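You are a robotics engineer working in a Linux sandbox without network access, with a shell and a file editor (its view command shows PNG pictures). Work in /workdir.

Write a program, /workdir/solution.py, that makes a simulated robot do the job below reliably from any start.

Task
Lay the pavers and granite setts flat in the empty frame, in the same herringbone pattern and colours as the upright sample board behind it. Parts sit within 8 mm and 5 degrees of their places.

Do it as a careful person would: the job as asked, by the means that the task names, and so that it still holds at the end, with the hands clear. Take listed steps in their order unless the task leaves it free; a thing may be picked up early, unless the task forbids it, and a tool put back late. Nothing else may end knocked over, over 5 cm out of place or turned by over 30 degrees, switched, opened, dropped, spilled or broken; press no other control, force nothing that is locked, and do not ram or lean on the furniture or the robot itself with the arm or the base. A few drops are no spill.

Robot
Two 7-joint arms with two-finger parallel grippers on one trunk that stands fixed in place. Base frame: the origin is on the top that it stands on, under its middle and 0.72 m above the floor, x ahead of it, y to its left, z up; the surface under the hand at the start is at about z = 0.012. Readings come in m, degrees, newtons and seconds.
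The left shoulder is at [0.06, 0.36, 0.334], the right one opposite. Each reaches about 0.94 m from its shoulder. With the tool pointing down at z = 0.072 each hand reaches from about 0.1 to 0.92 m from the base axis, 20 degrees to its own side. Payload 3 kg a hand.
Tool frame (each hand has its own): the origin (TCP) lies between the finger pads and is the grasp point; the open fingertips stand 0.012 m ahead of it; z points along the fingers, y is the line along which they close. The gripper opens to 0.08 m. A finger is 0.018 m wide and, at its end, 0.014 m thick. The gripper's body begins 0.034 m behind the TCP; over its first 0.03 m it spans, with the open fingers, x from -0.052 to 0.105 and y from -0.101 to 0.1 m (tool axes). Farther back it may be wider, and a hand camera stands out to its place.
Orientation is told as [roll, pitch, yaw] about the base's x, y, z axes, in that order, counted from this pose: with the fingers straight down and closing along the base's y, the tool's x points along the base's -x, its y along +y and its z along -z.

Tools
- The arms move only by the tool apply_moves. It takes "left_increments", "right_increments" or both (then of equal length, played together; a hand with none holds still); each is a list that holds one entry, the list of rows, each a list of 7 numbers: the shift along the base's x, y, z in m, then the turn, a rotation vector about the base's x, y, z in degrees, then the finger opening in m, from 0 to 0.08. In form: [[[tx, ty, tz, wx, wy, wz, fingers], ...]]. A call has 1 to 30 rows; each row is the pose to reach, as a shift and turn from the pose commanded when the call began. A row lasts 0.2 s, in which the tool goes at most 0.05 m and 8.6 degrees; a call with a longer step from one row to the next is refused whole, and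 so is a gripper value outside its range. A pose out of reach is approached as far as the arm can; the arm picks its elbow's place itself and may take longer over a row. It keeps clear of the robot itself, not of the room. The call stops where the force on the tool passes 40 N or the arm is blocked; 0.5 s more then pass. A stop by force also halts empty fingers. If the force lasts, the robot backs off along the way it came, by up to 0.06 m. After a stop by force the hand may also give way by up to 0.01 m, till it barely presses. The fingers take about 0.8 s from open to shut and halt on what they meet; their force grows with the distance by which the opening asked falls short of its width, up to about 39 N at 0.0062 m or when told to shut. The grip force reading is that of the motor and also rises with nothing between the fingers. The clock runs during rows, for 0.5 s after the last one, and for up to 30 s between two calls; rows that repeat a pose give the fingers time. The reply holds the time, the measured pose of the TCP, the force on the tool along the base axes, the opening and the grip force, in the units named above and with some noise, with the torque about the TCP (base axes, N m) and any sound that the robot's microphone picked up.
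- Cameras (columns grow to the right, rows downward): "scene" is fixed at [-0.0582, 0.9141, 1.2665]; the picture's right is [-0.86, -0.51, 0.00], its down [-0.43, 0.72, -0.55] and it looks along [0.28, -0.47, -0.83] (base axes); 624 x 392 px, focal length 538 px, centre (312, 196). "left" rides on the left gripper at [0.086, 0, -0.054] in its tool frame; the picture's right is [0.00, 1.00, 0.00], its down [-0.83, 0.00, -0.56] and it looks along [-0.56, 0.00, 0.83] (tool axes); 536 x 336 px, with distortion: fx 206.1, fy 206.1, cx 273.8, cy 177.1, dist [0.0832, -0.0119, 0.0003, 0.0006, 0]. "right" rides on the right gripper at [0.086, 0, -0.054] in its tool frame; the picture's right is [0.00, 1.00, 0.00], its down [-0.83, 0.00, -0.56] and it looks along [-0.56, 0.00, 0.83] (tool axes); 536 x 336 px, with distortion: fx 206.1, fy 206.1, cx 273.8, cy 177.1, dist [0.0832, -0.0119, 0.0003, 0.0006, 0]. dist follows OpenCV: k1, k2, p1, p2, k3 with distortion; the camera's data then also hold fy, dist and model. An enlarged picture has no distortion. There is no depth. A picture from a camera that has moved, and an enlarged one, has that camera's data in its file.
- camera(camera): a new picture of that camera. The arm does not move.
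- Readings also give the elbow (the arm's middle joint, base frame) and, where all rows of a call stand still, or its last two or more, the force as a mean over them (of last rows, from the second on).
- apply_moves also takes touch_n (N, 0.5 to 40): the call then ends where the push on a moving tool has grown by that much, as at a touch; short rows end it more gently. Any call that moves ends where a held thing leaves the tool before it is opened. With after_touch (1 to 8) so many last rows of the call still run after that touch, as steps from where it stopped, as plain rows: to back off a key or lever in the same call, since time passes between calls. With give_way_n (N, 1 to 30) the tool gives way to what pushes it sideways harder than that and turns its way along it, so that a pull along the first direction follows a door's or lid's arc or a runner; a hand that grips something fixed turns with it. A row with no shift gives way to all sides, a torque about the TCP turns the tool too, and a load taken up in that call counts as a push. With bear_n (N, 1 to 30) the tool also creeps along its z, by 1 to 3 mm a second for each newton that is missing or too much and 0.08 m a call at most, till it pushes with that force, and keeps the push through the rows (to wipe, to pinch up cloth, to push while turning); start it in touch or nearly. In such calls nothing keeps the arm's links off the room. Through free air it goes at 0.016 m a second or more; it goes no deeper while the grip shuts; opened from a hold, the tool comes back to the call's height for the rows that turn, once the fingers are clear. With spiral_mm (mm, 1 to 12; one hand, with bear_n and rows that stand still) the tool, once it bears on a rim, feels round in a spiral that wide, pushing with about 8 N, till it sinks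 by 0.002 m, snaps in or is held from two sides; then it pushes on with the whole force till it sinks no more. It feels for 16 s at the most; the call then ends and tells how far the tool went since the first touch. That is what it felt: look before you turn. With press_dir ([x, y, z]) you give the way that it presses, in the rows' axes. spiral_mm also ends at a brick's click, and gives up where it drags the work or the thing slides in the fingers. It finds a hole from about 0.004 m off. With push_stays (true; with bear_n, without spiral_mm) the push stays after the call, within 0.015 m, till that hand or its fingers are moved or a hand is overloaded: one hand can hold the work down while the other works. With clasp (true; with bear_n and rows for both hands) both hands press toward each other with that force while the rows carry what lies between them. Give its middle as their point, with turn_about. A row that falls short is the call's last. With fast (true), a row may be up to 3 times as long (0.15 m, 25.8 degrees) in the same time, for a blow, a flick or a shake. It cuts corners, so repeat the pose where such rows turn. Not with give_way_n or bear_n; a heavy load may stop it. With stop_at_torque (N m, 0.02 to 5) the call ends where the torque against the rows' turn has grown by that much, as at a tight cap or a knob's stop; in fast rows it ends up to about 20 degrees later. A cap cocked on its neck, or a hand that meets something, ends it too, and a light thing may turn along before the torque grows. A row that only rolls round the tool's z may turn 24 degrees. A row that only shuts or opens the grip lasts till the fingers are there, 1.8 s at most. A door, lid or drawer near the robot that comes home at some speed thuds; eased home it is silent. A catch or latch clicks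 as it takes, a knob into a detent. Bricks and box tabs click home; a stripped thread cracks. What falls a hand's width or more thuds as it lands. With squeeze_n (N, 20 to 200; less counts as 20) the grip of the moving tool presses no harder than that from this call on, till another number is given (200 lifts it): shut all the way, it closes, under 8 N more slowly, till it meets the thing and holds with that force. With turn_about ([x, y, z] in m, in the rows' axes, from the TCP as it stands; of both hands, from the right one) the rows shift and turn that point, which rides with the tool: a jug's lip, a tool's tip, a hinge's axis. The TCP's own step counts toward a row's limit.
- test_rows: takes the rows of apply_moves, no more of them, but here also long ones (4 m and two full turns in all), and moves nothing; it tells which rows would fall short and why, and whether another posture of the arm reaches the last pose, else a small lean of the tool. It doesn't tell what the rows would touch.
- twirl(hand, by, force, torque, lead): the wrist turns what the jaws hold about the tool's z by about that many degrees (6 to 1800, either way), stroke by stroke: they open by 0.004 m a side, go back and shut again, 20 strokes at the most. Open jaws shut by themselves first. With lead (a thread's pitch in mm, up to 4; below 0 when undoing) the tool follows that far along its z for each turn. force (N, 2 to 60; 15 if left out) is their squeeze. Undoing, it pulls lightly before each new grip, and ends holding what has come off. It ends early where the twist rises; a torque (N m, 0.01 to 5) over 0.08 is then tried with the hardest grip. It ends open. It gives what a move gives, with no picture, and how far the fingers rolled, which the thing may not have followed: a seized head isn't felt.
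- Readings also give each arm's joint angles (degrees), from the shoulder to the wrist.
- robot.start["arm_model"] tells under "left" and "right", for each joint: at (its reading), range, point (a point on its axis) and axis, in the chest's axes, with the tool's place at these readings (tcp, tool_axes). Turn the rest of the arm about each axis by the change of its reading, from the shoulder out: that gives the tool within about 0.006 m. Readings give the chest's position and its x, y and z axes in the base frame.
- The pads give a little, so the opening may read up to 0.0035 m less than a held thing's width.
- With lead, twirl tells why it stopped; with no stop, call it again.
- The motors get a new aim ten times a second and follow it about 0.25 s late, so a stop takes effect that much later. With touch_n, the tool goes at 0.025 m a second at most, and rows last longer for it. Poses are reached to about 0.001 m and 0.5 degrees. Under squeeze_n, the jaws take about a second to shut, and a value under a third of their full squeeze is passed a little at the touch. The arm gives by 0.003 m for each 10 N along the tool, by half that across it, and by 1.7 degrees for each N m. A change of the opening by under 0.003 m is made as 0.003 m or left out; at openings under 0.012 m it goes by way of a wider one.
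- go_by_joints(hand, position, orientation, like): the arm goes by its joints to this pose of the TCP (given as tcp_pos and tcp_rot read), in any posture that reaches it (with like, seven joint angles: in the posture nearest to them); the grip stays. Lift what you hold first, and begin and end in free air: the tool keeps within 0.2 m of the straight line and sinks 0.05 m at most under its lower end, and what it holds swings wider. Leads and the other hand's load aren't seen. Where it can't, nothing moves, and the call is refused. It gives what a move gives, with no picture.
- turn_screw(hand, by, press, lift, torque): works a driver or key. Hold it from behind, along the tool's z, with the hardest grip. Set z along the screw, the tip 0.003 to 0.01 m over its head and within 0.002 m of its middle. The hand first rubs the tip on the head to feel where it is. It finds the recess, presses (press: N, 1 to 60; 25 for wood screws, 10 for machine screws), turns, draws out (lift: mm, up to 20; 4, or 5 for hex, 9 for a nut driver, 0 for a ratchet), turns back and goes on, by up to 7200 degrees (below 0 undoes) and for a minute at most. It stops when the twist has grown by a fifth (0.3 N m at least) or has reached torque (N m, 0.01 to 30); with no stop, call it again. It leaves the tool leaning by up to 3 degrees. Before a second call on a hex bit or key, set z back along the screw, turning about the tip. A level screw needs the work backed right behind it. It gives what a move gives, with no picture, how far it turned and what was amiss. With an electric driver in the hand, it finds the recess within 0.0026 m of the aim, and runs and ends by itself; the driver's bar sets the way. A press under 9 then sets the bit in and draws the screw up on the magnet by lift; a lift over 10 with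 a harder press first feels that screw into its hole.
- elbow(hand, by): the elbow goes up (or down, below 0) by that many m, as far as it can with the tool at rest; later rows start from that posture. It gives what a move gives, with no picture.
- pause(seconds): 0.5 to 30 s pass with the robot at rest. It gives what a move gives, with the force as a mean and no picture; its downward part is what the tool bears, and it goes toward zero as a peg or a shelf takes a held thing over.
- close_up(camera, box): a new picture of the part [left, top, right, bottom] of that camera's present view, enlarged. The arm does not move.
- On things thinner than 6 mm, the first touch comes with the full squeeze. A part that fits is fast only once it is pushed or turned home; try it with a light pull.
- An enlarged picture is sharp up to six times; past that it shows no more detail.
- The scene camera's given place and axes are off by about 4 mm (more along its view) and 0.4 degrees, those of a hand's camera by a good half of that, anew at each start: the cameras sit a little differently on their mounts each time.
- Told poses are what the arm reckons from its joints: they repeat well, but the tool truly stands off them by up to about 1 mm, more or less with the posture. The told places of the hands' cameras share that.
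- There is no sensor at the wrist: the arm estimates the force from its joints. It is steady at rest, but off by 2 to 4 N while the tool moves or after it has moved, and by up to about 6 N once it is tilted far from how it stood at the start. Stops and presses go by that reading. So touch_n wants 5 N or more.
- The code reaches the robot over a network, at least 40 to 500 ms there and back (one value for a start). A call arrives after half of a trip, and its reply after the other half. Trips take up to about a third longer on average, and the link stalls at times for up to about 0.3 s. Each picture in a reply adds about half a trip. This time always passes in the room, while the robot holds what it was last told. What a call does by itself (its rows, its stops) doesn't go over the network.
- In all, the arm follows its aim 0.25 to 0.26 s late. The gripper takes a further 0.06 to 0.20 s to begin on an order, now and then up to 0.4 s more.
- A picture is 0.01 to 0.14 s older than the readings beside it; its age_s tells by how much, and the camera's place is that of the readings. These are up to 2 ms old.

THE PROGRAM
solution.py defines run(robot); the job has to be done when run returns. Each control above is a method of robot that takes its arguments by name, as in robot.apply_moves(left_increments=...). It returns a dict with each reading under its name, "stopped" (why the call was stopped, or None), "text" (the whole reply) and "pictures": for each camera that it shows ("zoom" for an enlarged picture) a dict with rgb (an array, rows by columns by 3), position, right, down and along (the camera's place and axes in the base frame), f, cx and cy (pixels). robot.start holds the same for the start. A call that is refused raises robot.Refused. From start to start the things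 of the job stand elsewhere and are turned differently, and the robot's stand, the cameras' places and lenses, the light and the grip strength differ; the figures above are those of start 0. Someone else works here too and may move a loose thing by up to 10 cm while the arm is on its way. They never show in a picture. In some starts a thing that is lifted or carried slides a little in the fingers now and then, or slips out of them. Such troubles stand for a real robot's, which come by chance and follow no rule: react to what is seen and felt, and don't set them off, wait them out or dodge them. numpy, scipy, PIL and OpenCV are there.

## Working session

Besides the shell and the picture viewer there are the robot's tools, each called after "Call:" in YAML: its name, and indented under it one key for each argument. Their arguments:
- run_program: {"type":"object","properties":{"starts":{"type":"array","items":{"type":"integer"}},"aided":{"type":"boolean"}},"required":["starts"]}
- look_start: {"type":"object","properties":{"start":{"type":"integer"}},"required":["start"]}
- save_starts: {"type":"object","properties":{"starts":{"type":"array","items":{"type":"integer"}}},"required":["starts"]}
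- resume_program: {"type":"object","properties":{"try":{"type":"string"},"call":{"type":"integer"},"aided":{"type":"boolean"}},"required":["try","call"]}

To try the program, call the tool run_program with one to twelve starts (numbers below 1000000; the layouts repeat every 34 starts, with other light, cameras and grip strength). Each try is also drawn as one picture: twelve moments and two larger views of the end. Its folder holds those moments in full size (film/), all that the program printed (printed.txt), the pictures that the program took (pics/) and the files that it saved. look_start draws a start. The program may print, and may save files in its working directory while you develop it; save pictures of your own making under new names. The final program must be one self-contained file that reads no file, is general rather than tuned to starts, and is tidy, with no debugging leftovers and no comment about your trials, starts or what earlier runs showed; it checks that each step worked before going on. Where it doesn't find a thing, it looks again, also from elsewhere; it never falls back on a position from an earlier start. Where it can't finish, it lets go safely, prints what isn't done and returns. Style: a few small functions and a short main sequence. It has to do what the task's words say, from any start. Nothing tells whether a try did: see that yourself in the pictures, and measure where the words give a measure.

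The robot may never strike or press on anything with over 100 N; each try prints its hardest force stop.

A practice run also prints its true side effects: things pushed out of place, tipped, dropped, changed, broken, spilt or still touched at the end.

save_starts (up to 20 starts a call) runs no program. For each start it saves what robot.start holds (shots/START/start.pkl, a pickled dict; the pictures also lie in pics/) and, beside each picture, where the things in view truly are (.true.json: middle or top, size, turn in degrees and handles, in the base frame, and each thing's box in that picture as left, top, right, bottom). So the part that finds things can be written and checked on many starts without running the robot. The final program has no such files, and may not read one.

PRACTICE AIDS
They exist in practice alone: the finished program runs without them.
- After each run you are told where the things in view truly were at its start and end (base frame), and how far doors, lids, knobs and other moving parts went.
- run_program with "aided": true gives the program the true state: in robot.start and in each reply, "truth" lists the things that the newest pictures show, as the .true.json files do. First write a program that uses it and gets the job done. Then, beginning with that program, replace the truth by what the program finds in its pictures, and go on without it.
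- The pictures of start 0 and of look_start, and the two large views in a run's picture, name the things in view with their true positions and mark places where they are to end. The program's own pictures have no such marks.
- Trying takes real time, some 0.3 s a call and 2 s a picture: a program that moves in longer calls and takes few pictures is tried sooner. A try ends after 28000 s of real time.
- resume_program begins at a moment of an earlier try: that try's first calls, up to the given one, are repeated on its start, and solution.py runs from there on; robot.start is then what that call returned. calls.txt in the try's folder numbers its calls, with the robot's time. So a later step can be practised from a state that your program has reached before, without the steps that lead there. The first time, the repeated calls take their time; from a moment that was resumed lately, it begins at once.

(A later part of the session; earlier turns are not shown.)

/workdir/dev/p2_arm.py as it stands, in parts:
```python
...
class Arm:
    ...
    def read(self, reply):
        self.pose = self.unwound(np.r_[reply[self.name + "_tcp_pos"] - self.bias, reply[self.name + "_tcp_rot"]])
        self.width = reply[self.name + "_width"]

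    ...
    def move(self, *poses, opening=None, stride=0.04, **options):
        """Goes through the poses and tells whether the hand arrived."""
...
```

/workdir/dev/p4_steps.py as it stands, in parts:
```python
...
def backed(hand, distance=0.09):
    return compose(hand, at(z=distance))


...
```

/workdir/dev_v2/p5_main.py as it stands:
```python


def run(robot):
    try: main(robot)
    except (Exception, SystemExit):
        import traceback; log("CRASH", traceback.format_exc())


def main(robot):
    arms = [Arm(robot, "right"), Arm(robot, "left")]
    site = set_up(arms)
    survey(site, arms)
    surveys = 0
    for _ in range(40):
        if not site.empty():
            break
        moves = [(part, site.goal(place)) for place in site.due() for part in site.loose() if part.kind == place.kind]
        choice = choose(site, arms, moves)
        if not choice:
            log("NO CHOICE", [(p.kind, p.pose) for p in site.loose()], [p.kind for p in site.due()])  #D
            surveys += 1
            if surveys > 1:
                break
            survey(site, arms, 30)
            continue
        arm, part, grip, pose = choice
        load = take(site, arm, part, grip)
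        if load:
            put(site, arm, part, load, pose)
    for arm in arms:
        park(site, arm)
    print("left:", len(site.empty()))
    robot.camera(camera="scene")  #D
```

```bash
cd /workdir && cat dev/p4_steps.py dev/p5_main.py; cat tmp/rep.sh
```

```text
# ---------------------------------------------------------------- planning

Grip = namedtuple("Grip", "cost hand opening part_in_hand")


def body_points(hand):
    bar = Box("body", (0.066, 0.204, 0.03), compose(hand, at(z=0.049)))
    camera = Box("body", (0.157, 0.05, 0.03), compose(hand, at(-0.0265, 0, 0.049)))
    return np.concatenate([box.points((9, 11, 2)) for box in [bar, camera, *fingers(hand, 0.06)[1::2]]])


def finger_gaps(hand, half_width, obstacles):
    """How far from the part each finger should come down, to stay between it and its neighbours."""
    steps, gaps = np.arange(0.0005, 0.0285, 0.0005), []
    for side in (1, -1):
        points = placed(hand, lattice(side * (half_width + steps), np.linspace(-0.011, 0.011, 9), [-TIP, 0])[:, [1, 0, 2]])
        blocked = np.any([box.distance(points).reshape(len(steps), -1).min(1) < 0.0005 for box in obstacles], 0)
        gaps.append(((steps[blocked].min() if blocked.any() else steps[-1]) - 0.014) / 2)
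    return np.array(gaps)


def hand_poses(site, part, yaws, shifts, depths):
    """Poses of the hand over the part that keep its body clear: (cost, pose, the part's pose in the hand)."""
    obstacles = site.near(part)
    for yaw, shift, depth, tilt in lattice(yaws, shifts, depths, (0, -15, 15, 30, 38)):
        on_part = at(shift * part.size[0], 0, part.size[2] / 2 + TIP - depth, pitch=tilt)
        hand = compose(compose(part.pose, at(yaw=yaw)), on_part)
        room = clearance(body_points(hand), obstacles + [part])
        if room > 0.003:
            cost = (shift / 0.25) ** 2 + (depths[0] - depth) / 0.002 + abs(hand[3:5]).sum() / 10 + (room < 0.008)
            yield cost, hand, relative(compose(at(yaw=yaw), on_part), at())


def grips(site, part):
    """The ways to take a part between the fingers."""
    yaws = range(0, 360, 90 if part.size[0] == part.size[1] else 180)
    obstacles, found = site.near(part), []
    for cost, hand, part_in_hand in hand_poses(site, part, yaws, (0, -0.12, 0.12, -0.24, 0.24), (DEPTH, 0.012)):
        gaps = finger_gaps(hand, part.size[1] / 2, obstacles)
        if gaps.min() >= 0.0015:
            found.append(Grip(cost + (max(0.005 - gaps.min(), 0) / 0.002) ** 2, compose(hand, at(y=(gaps[0] - gaps[1]) / 2)),
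                              part.size[1] + gaps.sum(), part_in_hand))
    return found


def presses(site, part):
    """The ways to set the fingertips on top of a part, to drag it."""
    return [Grip(cost, hand, 0.014, part_in_hand)
            for cost, hand, part_in_hand in hand_poses(site, part, range(0, 360, 45), [0], [0])]


def holding_pose(part_pose, part_in_hand):
    return compose(part_pose, relative(part_in_hand, at()))


def backed(hand, distance=0.09):
    return compose(hand, at(z=distance))


def route(site, start, goal):
    """Waypoints to the goal along the lane between the robot and the board."""
    lane = site.frame.pose[0] + np.array([-0.05, 0.05])
    return [np.r_[np.clip(pose[0], *lane), pose[1:]] for pose in (start, goal)] + [goal]


def over(site, hand, part_in_hand):
    """The hand's pose raised so that the held part clears all that lies about."""
    top = max([BED + THICK] + [part.points()[:, 2].max() for part in site.parts])
    return hand + at(z=top + 0.024 + THICK / 2 - compose(hand, part_in_hand)[2])


def headroom(site, part, hand):
    """How far above this pose the hand has to stay, so as not to touch the part's new neighbours."""
    tips = [tip.points((7, 7, 2)) for width in (0.05, 0.06) for tip in fingers(hand, width)[::2]]
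    points = np.concatenate([*tips, body_points(hand)])
    near = [box for box in site.obstacles(part) if box.distance(points).min() < 0.03]
    return next((z for z in np.arange(0.001, 0.03, 0.0005) if clearance(points + [0, 0, z], near) > 0.0015), 0.03)


def layings(site):
    """The moves (part, goal) that fill a place which is due and clear."""
    loose, goals = site.loose(), [place.moved(site.goal(place)) for place in site.due()]
    return [(part, goal.pose) for goal in goals for part in loose if part.kind == goal.kind and part.flat()
            and clearance(goal.points((9, 5, 3)), [other for other in loose if other is not part]) > 0.003]


def nudges(site):
    """The moves of parts that lie on the bed nearly in their place."""
    offsets = [(part, offset(part, goal)) for part, goal in layings(site)]
    return [(part, compose(part.pose, relative(off, at()))) for part, off in offsets
            if site.framed(part.pose[:3]) and np.linalg.norm(off[:2]) < 0.025 and abs(off[5]) < 25]


def clearings(site):
    """The moves that take a part which is askew or in the way to a free spot on the table."""
    wanted = [part for part in site.loose() if part.kind in [place.kind for place in site.due()]]
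    spots = [compose(site.frame.pose, at(x, y, THICK / 2, yaw=yaw))
             for x, y, yaw in lattice(np.arange(-0.15, 0.1, 0.04), np.arange(-0.44, 0.45, 0.04), (0, 90))]
    moves = []
    for part in site.loose():
        others = [other for other in wanted if other is not part]
        if not part.flat() or site.framed(part.pose[:3]) or clearance(part.points(), others) < 0.022:
            room = [(min(clearance(part.moved(spot).points(), site.obstacles(part)), 0.03)
                     - 0.02 * np.linalg.norm((spot - part.pose)[:2]), spot) for spot in spots if not site.framed(spot[:3])]
            moves += [(part, spot) for score, spot in sorted(room, key=lambda r: -r[0])[:4] if score > 0]
    return moves


def shifts(site):
    """The moves that drag a part which can't be gripped to where the hand has more room."""
    bases = [Box("base", (0.4, 0.4, 1), at(0.06, y)) for y in (-0.36, 0.36)]

    def room(part, step):
        way = [clearance(part.moved(part.pose + step * t).points((9, 5, 2)), site.obstacles(part)) for t in (0, 0.2, 0.5, 1)]
        far = clearance((part.pose + step)[None, :3], bases + site.board) - 0.08
        return -1 if min(way) < min(way[0], 0) - 0.002 else min(way[-1], 0.03) + min(far, 0) - 0.05 * np.linalg.norm(step)

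    steps = [at(*step) for step in lattice(*[np.arange(-0.06, 0.061, 0.02)] * 2)]
    kinds = [place.kind for place in site.due()]
    best = [(part, max(steps, key=lambda step: room(part, step))) for part in site.loose()
            if part.kind in kinds or site.framed(part.pose[:3]) or not part.flat()]
    return [(part, part.pose + step) for part, step in best if np.linalg.norm(step) > 0.01]


def choose(site, arms, moves, ways):
    """The easiest of the moves that a hand can make in one of these ways: (arm, part, grip, goal), or None."""
    options, found = [], {part: ways(site, part) for part in {part for part, _ in moves}}
    for (part, goal), arm in itertools.product(moves, arms):
        span = np.linalg.norm(part.pose[:2] - (0.06, 0.36 * arm.side))
        for grip in found[part] if span < 0.9 else []:
            twist = abs(arm.unwound(grip.hand)[5] + 60 * arm.side) / 120
            cost = grip.cost + 4 * abs(span - 0.5) + twist ** 2 - 3 * site.framed(part.pose[:3])
            options.append((cost + np.random.exponential(0.01 + part.tries), arm, part, grip, goal))
    for _, arm, part, grip, goal in sorted(options, key=lambda option: option[0]):
        park(site, [other for other in arms if other is not arm])
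        there = [*route(site, arm.aim, backed(grip.hand)), grip.hand]
        if not arm.reaches(*there):
            continue
        yaws = [0] if ways is presses else range(0, 360, 90 if part.size[0] == part.size[1] else 180)
        ends = [(holding_pose(end, grip.part_in_hand), end) for end in (compose(goal, at(yaw=yaw)) for yaw in yaws)]
        for hand, end in sorted(ends, key=lambda end: abs(end[0][5] + 30 * arm.side)):
            onward = [] if ways is presses else [there[-2], *route(site, there[-2], backed(hand))]
            if headroom(site, part, hand) < (0.005 if ways is presses else 0.024) and arm.reaches(*there, *onward, hand):
                log("CHOOSE", ways.__name__, arm.name, part.kind, part.pose, "grip", grip.part_in_hand, round(grip.opening, 4), round(grip.cost, 2), "to", end)  #D
                return arm, part, grip, end
    return None


# ---------------------------------------------------------------- steps

def park(site, arms):
    for arm in arms:
        if np.linalg.norm((arm.aim - arm.home)[:3]) > 0.01:
            arm.move(*route(site, arm.aim, arm.home), opening=0.08)
            arm.rest()


def approach(site, arm, part, grip, ways):
    """Goes over the part and looks at it again. Gives the grip as it fits now, or None."""
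    part.tries += 1
    arrived = arm.move(*route(site, arm.aim, backed(grip.hand)), opening=0.07)
    site.observe(arm.look(), part.pose[:3], 0.11)
    same = [other for other in (ways(site, part) if arrived and part in site.parts else [])
            if abs(relative(grip.part_in_hand, other.part_in_hand)[3:]).max() < 1]
    return min(same, key=lambda other: other.cost + 50 * np.linalg.norm((other.hand - grip.hand)[:3]), default=None)


def take(site, arm, part, grip):
    """Grips the part and lifts it. Gives its pose in the hand and its grain, or None."""
    if arm.move(backed(grip.hand, DEPTH + 0.009), opening=grip.opening) and arm.move(grip.hand, stride=0.003, touch_n=8):
        arm.move(grip.hand, opening=0)
        view, part.pose = arm.look(), compose(arm.pose, grip.part_in_hand)
        log("  gripped", round(seek(part.moved(part.pose), [view], FLAT / 8), 2), true_error(part))  #D
        if arm.holds(part):
            site.parts.remove(part)
            arm.move(backed(grip.hand, 0.03), over(site, backed(grip.hand, 0.05), grip.part_in_hand))
            return grip.part_in_hand, grain(view, part.size, part.pose)
        arm.move(arm.aim, opening=grip.opening)
    return None


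def roomiest(box, obstacles, limit=0.008):
    """The small level shift that takes the box well clear of its neighbours."""
    points = box.points((15, 8, 2))
    near = [other for other in obstacles if other.distance(points).min() < 2 * limit]
    steps = lattice(*[np.linspace(-limit, limit, 17)] * 2, [0])
    return at(*min(steps, key=lambda s: s @ s * 200 + sum(np.exp(-o.distance(points + s).min() / 0.001) for o in near)))


def lower(site, arm, part, part_in_hand, goal):
    """Lowers the part beside its neighbours, pushes them home and goes as deep as the fingers allow."""
    hand = holding_pose(goal, part_in_hand)
    aside, rise = roomiest(part.moved(goal), site.parts), headroom(site, part, hand)
    level = hand + at(z=max(RIM_TOP + 0.003 - BED, rise))
    log("  lower", aside[:2] * 1e3, rise)  #D
    arm.move(over(site, hand, part_in_hand) + aside, hand + aside + at(z=THICK + 0.008))
    if arm.holds(part):
        arm.move(level + aside, level - np.clip(aside, -0.001, 0.001), stride=0.0035, touch_n=12)
    if arm.holds(part) and arm.pose[2] < level[2] + 0.002:
        arm.move(level, hand + at(z=rise), stride=0.0035, touch_n=12)
    return np.linalg.norm((arm.pose - hand)[:2]) < 0.003 and (arm.pose - hand)[2] < max(rise + 0.002, 0.008)


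def put(site, arm, part, load, goal):
    """Carries the held part to the goal, allowing for a slide in the fingers. Tells whether it got there."""
    part_in_hand, known_grain = load
    start, end = (over(site, hand, part_in_hand) for hand in (arm.aim, holding_pose(goal, part_in_hand)))
    if not (arm.holds(part) and arm.move(start, *(route(site, start, end) if abs(start - end)[1] > 0.03 else [end]))):
        return False
    pose, match = follow(arm.look(), part.size, compose(arm.pose, part_in_hand), known_grain)
    log("  held", round(match, 2), relative(compose(arm.pose, part_in_hand), pose) * MM, true_error(part.moved(pose)))  #D
    return lower(site, arm, part, relative(arm.pose, pose), goal)


def carry(site, arm, part, grip, goal):
    """Takes the part to the goal, or back to where it was if it won't go down there."""
    origin, load = part.pose, take(site, arm, part, grip)
    if load:
        part.pose = next((pose for pose in (goal, goal, origin) if put(site, arm, part, load, pose)), origin)
        if arm.holds(part):
            arm.move(arm.aim, opening=arm.width + 0.008)
            site.parts.append(part)
        else: log("SLIPPED", arm.pose)  #D


def drag(site, arm, part, grip, goal):
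    """Sets the fingertips on the part and slides it to the goal, a little farther for the give of the arm."""
    arm.move(backed(grip.hand, 0.012), opening=grip.opening)
    arm.move(backed(grip.hand, -0.008), stride=0.003, touch_n=6)
    step = (arm.unwound(holding_pose(goal, grip.part_in_hand)) - arm.unwound(grip.hand)) * (1, 1, 0, 0, 0, 1)
    give = np.r_[0.002 * step[:5] / max(np.linalg.norm(step[:2]), 0.002), np.clip(step[5], -1.5, 1.5)]
    arm.move(*[arm.aim] * 4, arm.aim + step + give, stride=0.004, bear_n=8, press_dir=[0, 0, -1])
    part.pose = part.pose + step


def check(site, arm, centre):
    """Lifts the hand and looks at what it did; if a part is missing, from other sides too."""
    arm.move(np.r_[arm.aim[:2], 0.13, arm.aim[3:]])
    views = []
    for dx, yaw in ((0, None), (0.03, 0), (0, -90), (-0.02, 45)):
        pose = arm.aim if yaw is None else at(centre[0] + dx, centre[1], 0.16, yaw=yaw * arm.side)
        if clearance(body_points(pose), site.board) > 0.02 and arm.reaches(*route(site, arm.aim, pose)):
            arm.move(*(route(site, arm.aim, pose) if yaw is not None else [pose]), opening=0.08)
            views.append(arm.look())
            site.observe(views[-1], centre, 0.13)
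            if not site.missing():
                return
    site.search(views, centre)
    log("MISSING", site.missing(), [(t["name"], t["centre"], t["yaw"], t["tilt"]) for t in TRUTH if "tilt" in t and t["name"][0] in "rbg" and all(np.linalg.norm(b.pose[:3] - t["centre"]) > 0.006 for b in site.parts)])  #D


def survey(site, arms, lean):
    """Looks into the frame, then over the table around it till all parts are known."""
    x, y = site.frame.pose[:2]
    for arm in arms:
        park(site, [other for other in arms if other is not arm])
        for dx, dy, pitch in ((0.03, 0, 10), (-0.02, 0.08, 35), (-0.02, 0.36, 25), (0.1, 0.36, 10)):
            pose = at(x + dx, y + dy * arm.side, 0.27, pitch=pitch, yaw=-lean * arm.side)
            arm.move(*route(site, arm.aim, pose), opening=0.08)
            view = arm.look()
            site.observe(view, view.eye() - view.axes[2] * view.eye()[2] / view.axes[2, 2], 0.24)
            log("SURVEY", [(k, sum(p.kind == k for p in site.parts)) for k in SIZES])  #D
            if not site.missing():
                return


def find_frame(arm):
    for y, yaw in ((0, 0), (0.15, 0), (-0.15, 0), (0, 45)):
        arm.move(at(0.42, y, 0.33, pitch=15, yaw=-yaw * arm.side))
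        view = arm.look()
        for _, _, pose in rectangles(view, np.array([0.42, y, BED]), 0.25, {"bed": OPENING})[:3]:
            frame = Frame(at(*pose[:2], yaw=(pose[5] + 90) % 180 - 90))
            agree = fit(frame, [view], (0.01, 0.01, 0.01, 0, 0, 5), frame.rims(), (0.012, 0.006, 0.003), frame.edges(True))
            log("frame", frame.pose, agree)  #D
            if agree > 0.6:
                return Frame(frame.pose * (1, 1, 0, 0, 0, 1))
    return None


def calibrate(arm, frame):
    """Finds how the camera sits on this hand, from views of the empty frame."""
    views = []
    for x, y, z, yaw in ((-0.04, 0, 0.2, 0), (-0.02, -0.14, 0.11, 0), (-0.02, 0.14, 0.11, 0), (0, 0.06, 0.13, -90), (0, -0.07, 0.18, 45)):
        arm.move(at(*frame.pose[:2] + (x, y * arm.side), z, yaw=yaw * arm.side))
        views.append(arm.look())
    spread = np.array([0.001, 0.001, 0.0025, 0.002, 0.002, 0.002])
    fit(frame, views, 2 * FLAT, frame.rims(), (0.012, 0.006, 0.003), frame.edges(True), spread)
    agree = fit(frame, views, 2 * FLAT, frame.rims(), (0.003, 0.002), None, spread / 3)
    log("calibrated", arm.name, frame.pose, arm.mount * 1e3, agree)  #D
    return agree > 0.7


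def set_up(arms):
    """Finds the frame, calibrates both cameras and reads the sample. Gives the site, or None."""
    for arm in arms:
        arm.move(np.r_[arm.aim[0] - 0.03, arm.aim[1], 0.37, 0, 0, 0])
    for arm in arms:
        arm.rest()
    frame, sample = find_frame(arms[0]), None
    for arm in arms if frame else []:
        seen = frame if arm is arms[0] else Frame(frame.pose)
        if not any(calibrate(arm, seen) for _ in range(3)):
            return None
        arm.bias = (seen.pose - frame.pose)[:3]
        arm.aim = arm.aim - at(*arm.bias)
        for y in (0, 0.08, -0.08):
            if not sample:
                arm.move(at(*frame.pose[:2] + (0.05, y), 0.32, pitch=-32))
                sample = read_board(arm.look(), frame)
        arm.move(np.r_[arm.aim[:2], arm.home[2:]], arm.home)
        arm.rest()
    return Site(frame, *sample) if sample else None


def work(site, arms):
    """Makes the most useful move that is possible now. Tells whether there was one."""
    for moves, ways, do in ((nudges, presses, drag), (layings, grips, carry), (clearings, grips, carry), (shifts, presses, drag)):
        choice = choose(site, arms, moves(site), ways)
        if choice:
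            arm, part, grip, goal = choice
            log("MOVE", moves.__name__)  #D
            grip = approach(site, arm, part, grip, ways)
            if grip:
                do(site, arm, part, grip, goal)
            check(site, arm, arm.pose[:3])
            log("PUT", part.kind, offset(part, goal) * MM, part in site.parts, "left", len(site.empty()))  #D
            return True
    log("NO CHOICE", [(p.kind, p.pose.round(3).tolist()) for p in site.loose()], [p.kind for p in site.due()])  #D
    return False


def run(robot):
    arms = [Arm(robot, "right"), Arm(robot, "left")]
    site = set_up(arms)
    for lean in (0, 30, -20, 60):
        survey(site, arms, lean)
        if not site.empty():
            break
        for _ in range(30):
            if not (site.empty() and work(site, arms)):
                break
    park(site, arms)
    print("left:", len(site.empty()))
    robot.camera(camera="scene")  #D
# usage: rep.sh RUN  -> unusual events only
for f in /workdir/runs/$1_start*/log.txt; do echo "== $f $(grep -c ^MOVE $f) moves, $(grep ^PUT $f | tail -1 | sed 's/.*left/left/')"; grep -E "SLIP|lost|NO CH|CRASH|Error|STOP|SEARCH|MISSING|MOVE (nud|clea|shi)" $f | sed 's/err \[.*\] w/w/; s/(.* hand)://; s/the force on the tool//' | cut -c1-${2:-170} | head -${3:-25}; done
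```

```bash
cd /workdir && ls runs | tail -20 && bash tmp/rep.sh 013 && grep -n -B14 -A14 STOP runs/013_start9/log.txt | cut -c1-220
```

```text
009_start6
009_start7
009_start8
009_start9
010_start11
010_start12
010_start3
010_start5
010_start7
010_start9
011_start12
011_start3
011_start5
011_start7
012_start0
012_start2
013_start12
013_start3
013_start5
013_start9
== /workdir/runs/013_start12/log.txt 22 moves, left 0
MOVE shifts
  left to [0.3694 0.2828 0.0345 0 0 -76.17] 0.014 w 0.0143 [-0.5, -0.9, 0.9] STOP 6   changed by as much as was asked; the c 678.9
== /workdir/runs/013_start3/log.txt 22 moves, left 0
  lost beige [0.4018 0.5291 0.015 0 0 4.226] 0.32 TRUE [-2.2 -0.9  0.  -1.8] t0
  lost red [0.4273 0.397 0.0152 -0.1 -0.1 -15.94] 0.16 
  right to [0.3632 -0.3092 0.0915 0 0 6.528] 0 w 0.0397 [1.3, -0.4, -3.0] STOP 3  the held thing left the tool; the commanded pose is now the 376.8
SLIPPED [0.3628 -0.3092 0.091 0.2 -0.3 6.3]
  right to [0.3628 -0.3099 0.0915 0 0 5.282] 0 w 0.0289 [1.5, 0.2, -1.7] STOP 3  the held thing left the tool; the commanded pose is now the 392.4
SLIPPED [0.3627 -0.3095 0.0915 -0.2 -0.2 5.3]
  right to [0.3689 -0.3083 0.0915 0 0 9.461] 0 w 0.0289 [-0.2, 0.9, -0.4] STOP 3  the held thing left the tool; the commanded pose is now the 408.0
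SLIPPED [0.3689 -0.3081 0.0912 0 0.3 9.6]
== /workdir/runs/013_start5/log.txt 21 moves, left 0
  lost red [0.3156 -0.4433 0.015 0 0 -30.4] 0.21 
  right to [0.3839 -0.2708 0.0915 0 0 -4.512] 0 w 0.0176 [1.9, 0.3, -0.1] STOP 3  the held thing left the tool; the commanded pose is now the 346.8
SLIPPED [0.3839 -0.2704 0.0911 -0.1 0.1 -4.4]
MOVE nudges
  left to [0.3501 -0.1567 0.0465 0 0 -93.22] 0.014 w 0.0137 [-0.3, -0.8, 2.1] STOP 7   changed by as much as was asked; the c 790.3
== /workdir/runs/013_start9/log.txt 21 moves, left 0
  left to [0.5201 0.3646 0.0255 0 0 -79.14] 0.064 w 0.0638 [1.4, 0.4, 2.0] STOP 5   changed by as much as was asked; the c 128.0
  lost beige [0.5247 0.3539 0.015 0 0 89.66] 0.18 
  right to [0.5391 -0.2756 0.0915 0 0 -3.26] 0 w 0.026 [-2.7, 0.5, -1.5] STOP 3  the held thing left the tool; the commanded pose is now the 148.3
SLIPPED [0.5382 -0.2755 0.0919 0.1 -0.1 -3.2]
MOVE shifts
  right to [0.6005 -0.1871 0.0348 0 -15 71.28] 0.014 w 0.0137 [-2.0, 0.3, -2.0] STOP 5   passed its limit at 40 N (the reading 480.5
110-  left to [0.5015 0.2044 0.055 0 -0.1777 -0.1792] 0 err [0.0602 -0.3044 0.0295 0.1 -0.0223 -0.0208] w 0.0498 [-0.3, 0.2, -1.0]  113.3
111-  left to [0.5015 0.2044 0.04 0 -0.1777 -0.1792] 0 err [-0.1398 -0.1044 0.0295 0.1 -0.0223 -0.0208] w 0.0498 [-0.6, 0.7, -1.1]  115.3
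112-  left to [0.5015 0.2044 0.04 0.02 -0.1822 -0.1833] 0.0578 err [-0.1118 -0.0835 0.0236 0.08 -0.0178 -0.0167] w 0.0578 [-0.9, 0.9, 0.3]  116.7
113-  left to [0.5014 0.2044 0.13 0.036 -0.1857 -0.1867] 0.0578 err [-0.3895 0.2332 0.3 0.064 -0.0143 -0.0133] w 0.0578 [0.8, 0.1, -0.9]  118.0
114-  left to [0.5014 0.2044 0.1301 0.0488 -0.1886 -0.1893] 0.08 err [-0.3116 0.0866 0.14 0.0512 -0.0114 -0.0107] w 0.0798 [0.8, 0.1, -0.9]  119.3
115-  picture 23
116-  kept grey [0.5015 0.2044 0.027 0 0 -0.7354] 0.83 
117-PUT grey [0.1779 -0.05 0 0 0 -0.5563] True left 16
118-CHOOSE grips left beige [0.5199 0.364 0.015 0 0 100.6] grip [0 0 -0.0105 0 0 -180] 0.064 0.0 to [0.4255 0.2047 0.027 0 0 179.8]
119-MOVE layings
120-  left to [0.5199 0.364 0.1155 0 0 -79.35] 0.07 err [0.2325 -0.1262 -0.5 -0.3 -0.1 0.1517] w 0.0698 [-0.6, -0.9, 0.3]  124.6
121-  picture 24
122-  kept beige [0.5201 0.3646 0.015 0 0 100.9] 0.71 TRUE [-1.9  1.6  0.   0.9] t0
123-  left to [0.5201 0.3646 0.0515 0 0 -79.14] 0.064 err [0.3796 -0.4108 -0 -0.3 -0.1 -0.0574] w 0.0638 [-0.3, 0.2, 1.1]  126.4
124:  left to [0.5201 0.3646 0.0255 0 0 -79.14] 0.064 err [0.9796 -0.6108 16.7 -0.3 -0.1 -0.0574] w 0.0638 [1.4, 0.4, 2.0] STOP 5 (left hand): the force on the tool changed by as much as was asked; the c 128.0
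125-  left to [0.521 0.364 0.13 -0.3 -0.1 -79.2] 0.064 err [-1.2 0.5 0.3 0.1 -0.1 0] w 0.0638 [0.5, -0.4, -1.4]  129.4
126-  left to [0.5208 0.3641 0.1301 -0.28 -0.12 -79.2] 0.08 err [-0.86 0.3 0.14 0.08 -0.08 0] w 0.0798 [0.4, -0.5, -1.4]  130.8
127-  picture 25
128-  new beige [0.4747 0.3916 0.015 0 0 101.2] 0.72 TRUE [-1.3  0.6  0.   0.2] t0
129-  lost beige [0.5247 0.3539 0.015 0 0 89.66] 0.18 
130-PUT beige [-98.73 -149.5 -12 0 0 89.84] False left 16
131-  left to [0.36 0.6 0.35 0 0 0] 0.08 err [-0.6568 0.3338 -0.6 0.3 0.2 -0.1] w 0.0798 [1.8, -0.3, -0.1]  135.9
132-CHOOSE grips right beige [0.5397 -0.2761 0.015 0 0 -2.803] grip [0 0 -0.0105 0 0 0] 0.064 0.0 to [0.4255 0.2047 0.027 0 0 -0.1792]
133-MOVE layings
134-  right to [0.5397 -0.2761 0.1155 0 0 -2.803] 0.07 err [-0.1445 0.3093 -0.7 0 0.1 0.1026] w 0.0701 [-3.2, 0.6, -1.3]  141.1
135-  picture 26
136-  kept beige [0.5391 -0.2756 0.015 0 0 -3.26] 0.73 TRUE [-1.9  0.4  0.  -0.3] t0
137-  right to [0.5391 -0.2756 0.0515 0 0 -3.26] 0.064 err [-0.2126 0.4836 -0.1 0 0 0.0599] w 0.064 [-1.5, -1.4, -0.8]  143.0
138-  right to [0.5391 -0.2756 0.0255 0 0 -3.26] 0.064 err [-0.1126 0.6836 0.2 0 0 0.0599] w 0.064 [-1.6, -0.8, 0.5]  145.5
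139-  right to [0.5391 -0.2756 0.0255 0 0 -3.26] 0 err [-0.2126 0.6836 0.2 0.1 0 0.0599] w 0.0498 [-2.7, -0.7, 0.7]  146.9
140-  picture 27
141-  gripped 0.66 TRUE [-1.1  0.1  0.2 -0.2] t0
142:  right to [0.5391 -0.2756 0.0915 0 0 -3.26] 0 err [-0.9126 0.0836 0.4 0.1 -0.1 0.0599] w 0.026 [-2.7, 0.5, -1.5] STOP 3 (right hand): the held thing left the tool; the commanded pose is now the 148.3
143-SLIPPED [0.5382 -0.2755 0.0919 0.1 -0.1 -3.2]
144-  right to [0.5382 -0.2755 0.13 0.1 -0.1 -3.2] 0 err [-0.5 -0.4 0.1 0 0 0] w 0.0 [-0.7, 0.7, 0.3]  149.3
145-  right to [0.5381 -0.2756 0.13 0.1 -0.1 -3.2] 0.08 err [-0.4 -0.32 -0.12 -0 0 0] w 0.08 [-0.7, 0.7, 0.2]  151.1
146-  picture 28
147-  kept beige [0.5997 -0.189 0.015 0 0 -18.62] 0.82 TRUE [-1.3 -0.   0.  -0.6] t0
148-  new beige [0.5395 -0.2842 0.015 0 0 2.659] 0.69 TRUE [-1.5 -0.2  0.  -0.3] t0
149-PUT beige [115.1 -479.9 -12 0 0 -3.081] False left 16
150-CHOOSE grips right beige [0.5395 -0.2842 0.015 0 0 2.659] grip [0 0 -0.0105 0 0 0] 0.064 0.0 to [0.4255 0.2047 0.027 0 0 -0.1792]
151-MOVE layings
152-  right to [0.5395 -0.2842 0.1155 0 0 2.659] 0.07 err [0.2176 0.1528 -0.3 -0.2 0.1 0.0406] w 0.0699 [-3.2, -0.4, 0.3]  154.6
153-  picture 29
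154-  kept beige [0.5393 -0.2842 0.015 0 0 2.73] 0.73 TRUE [-1.7 -0.2  0.  -0.3] t0
155-  right to [0.5393 -0.2842 0.0515 0 0 2.73] 0.064 err [0.0331 0.3369 -0.1 -0.2 0 -0.0299] w 0.0639 [-2.3, -1.6, 0.0]  156.4
156-  right to [0.5393 -0.2842 0.0255 0 0 2.73] 0.064 err [-0.1669 0.3369 0.8 -0.2 0 -0.0299] w 0.0639 [-2.5, 0.3, -1.4]  159.0
--
435-  picture 68
436-  kept grey [0.3473 0.103 0.027 0 0 -0.0189] 0.95 TRUE [-0.7 -1.   0.  -0. ] t0
437-  kept beige [0.374 0.0499 0.027 0 0 0.9243] 0.95 TRUE [-1.  -0.1  0.  -0.1] t0
438-  kept red [0.4512 0.0786 0.027 0 0 89.79] 0.95 TRUE [-0.8  0.6  0.  -0.2] t0
439-  kept red [0.3999 0.126 0.027 0 0 -90.13] 0.95 TRUE [-1.1 -1.   0.  -0.1] t0
440-  kept beige [0.4245 -0.0021 0.027 0 0 1.009] 0.92 TRUE [-1.5 -0.1  0.   0. ] t0
441-  kept red [0.5017 0.0232 0.027 0 0 -90] 0.9 TRUE [-1.3  0.2  0.   0. ] t0
442-PUT beige [-0.3239 -1.23 0 0 0 1.188] True left 6
443-CHOOSE presses right beige [0.5997 -0.189 0.015 0 0 -18.62] grip [-0.0071 -0 -0.0266 -15 0 -90] 0.014 1.5 to [0.5797 -0.229 0.015 0 0 -18.62]
444-MOVE shifts
445-  right to [0.5923 -0.2111 0.1294 0 -15 71.38] 0.07 err [-0.0957 -0.9029 -0.6333 0 0.1 -0.1828] w 0.0698 [-2.6, 0.1, -0.2]  477.3
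446-  picture 69
447-  kept beige [0.5998 -0.189 0.015 0 0 -18.72] 0.81 TRUE [-1.2 -0.   0.  -0.7] t0
448-  right to [0.5988 -0.192 0.0541 0 -15 71.28] 0.014 err [-0.3187 0.754 0.1089 0 0.2 0.0194] w 0.0137 [-2.3, -0.5, -1.3]  478.9
449:  right to [0.6005 -0.1871 0.0348 0 -15 71.28] 0.014 err [-0.3799 -2.349 9.327 0.1 0.2 0.0194] w 0.0137 [-2.0, 0.3, -2.0] STOP 5 (right hand): the force on the tool passed its limit at 40 N (the reading 480.5
450-  right to [0.5791 -0.2312 0.0441 0.1 -14.8 71.5] 0.014 err [1.881 0.7972 0 -0.2 -0.1 -0.2046] w 0.0137 [0.0, 3.4, 6.0]  484.5
451-  right to [0.581 -0.2304 0.13 -0.1 -14.9 71.3] 0.014 err [-2 -0.7 -4.4 0.1 0.1 0] w 0.0137 [-1.6, -1.3, -1.0]  485.9
452-  right to [0.579 -0.2311 0.1256 0 -14.8 71.3] 0.08 err [0.1 -0.1 0 0 0 0] w 0.08 [-1.5, -1.3, -1.0]  487.7
453-  picture 70
454-  kept beige [0.5808 -0.2278 0.015 0 0 -15.9] 0.64 TRUE [-1.2 -0.8  0.   0.1] t0
455-PUT beige [0.65 1.552 0 0 0 2.713] True left 6
456-CHOOSE grips right beige [0.5808 -0.2278 0.015 0 0 -15.9] grip [0.0209 0 -0.0165 0 15 0] 0.064 2.42 to [0.4745 -0.0524 0.027 0 0 -0.1792]
457-MOVE layings
458-  right to [0.5349 -0.2147 0.1124 0 -15 -15.9] 0.07 err [0.0014 0.4671 -0.7333 -0.2 0.1 0.2042] w 0.0701 [-1.2, -1.0, 0.2]  492.7
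459-  picture 71
460-  kept beige [0.5808 -0.2265 0.015 0 0 -15.52] 0.7 TRUE [-1.2  0.5  0.   0.5] t0
461-  right to [0.5625 -0.2214 0.0506 -0 -15 -15.52] 0.064 err [-0.2822 0.3181 -0.4141 -0.1 -0 0.3229] w 0.064 [-0.1, 1.1, 0.2]  494.4
462-  right to [0.569 -0.2232 0.0255 -0 -15 -15.52] 0.064 err [-0.066 -0.581 0 0 -0.1 0.3229] w 0.064 [-0.5, 1.3, -0.7]  497.0
463-  right to [0.569 -0.2232 0.0255 -0 -15 -15.52] 0 err [-0.066 -0.481 0 0 -0.1 0.2229] w 0.0498 [-1.2, 0.2, -0.7]  498.5
```

```bash
cd /workdir && python3 dev/build.py && cat tmp/ov.py tmp/d.py
```

```text
862 lines
from d import *
from p1_vision import *
def view(d): return View(load(d['path']),d['mount'],d.get('bias',np.zeros(3)),fingers(d['pose'],d['width'],0.004))
KIND={'r':'red','b':'beige','g':'grey'}
def truths(d): return [(Box(KIND[t['name'][0]],SIZES[KIND[t['name'][0]]],at(*t['centre'],yaw=t['yaw'])),t['tilt']) for t in d['truth'] if 'tilt' in t and t['name'].split()[-1] in('paver','sett')]
def draw(d,boxes,scale=1.5,label=''):
    v=view(d); im=cv2.resize(cv2.imread(d['path']+'.png'),None,fx=scale,fy=scale,interpolation=cv2.INTER_CUBIC)
    for b,c in boxes:
        P=placed(b.pose,np.array([[-1,-1,1],[1,-1,1],[1,1,1],[-1,1,1]])*b.size/2)
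        if ((P-v.eye())@v.axes[2]).min()<0.01: continue
        for p in (v.project(P)+0.5)*scale-0.5:
            if abs(p).max()<3000: cv2.circle(im,tuple(int(round(x)) for x in p),2,c,-1)
    cv2.putText(im,label,(5,20),0,0.7,(0,0,255),2)
    return im
def sheet(ims,cols,path='/workdir/tmp/m1.png'):
    while len(ims)%cols: ims.append(ims[0]*0)
    cv2.imwrite(path,np.vstack([np.hstack(ims[i:i+cols]) for i in range(0,len(ims),cols)]))
import pickle,glob,sys,numpy as np
sys.path.insert(0,'/workdir/dev'); sys.path.insert(0,'/workdir/tmp')
from u import load
def dumps(run):
    D=[]
    try: f=open(f'/workdir/runs/{run}/dump.pkl','rb')
    except FileNotFoundError: return D
    while True:
        try: D.append(pickle.load(f))
        except EOFError: break
    for d,p in zip(D,sorted(glob.glob(f'/workdir/runs/{run}/pics/*zoom.png'))): d['path']=p[:-4]
    return D
```

```bash
cd /workdir && cp -r dev dev_v3 && python3 - <<'E'
import re
p='dev/p4_steps.py'
s=open(p).read()
s=s.replace('''    arm.move(backed(grip.hand, 0.012), opening=grip.opening)
    arm.move(backed(grip.hand, -0.008), stride=0.003, touch_n=6)
''','''    arm.move(backed(grip.hand, 0.008), opening=grip.opening)
    arm.move(backed(grip.hand, -0.006), stride=0.001, touch_n=6)
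''')
open(p,'w').write(s)
E
python3 dev/build.py
```

```text
862 lines
```

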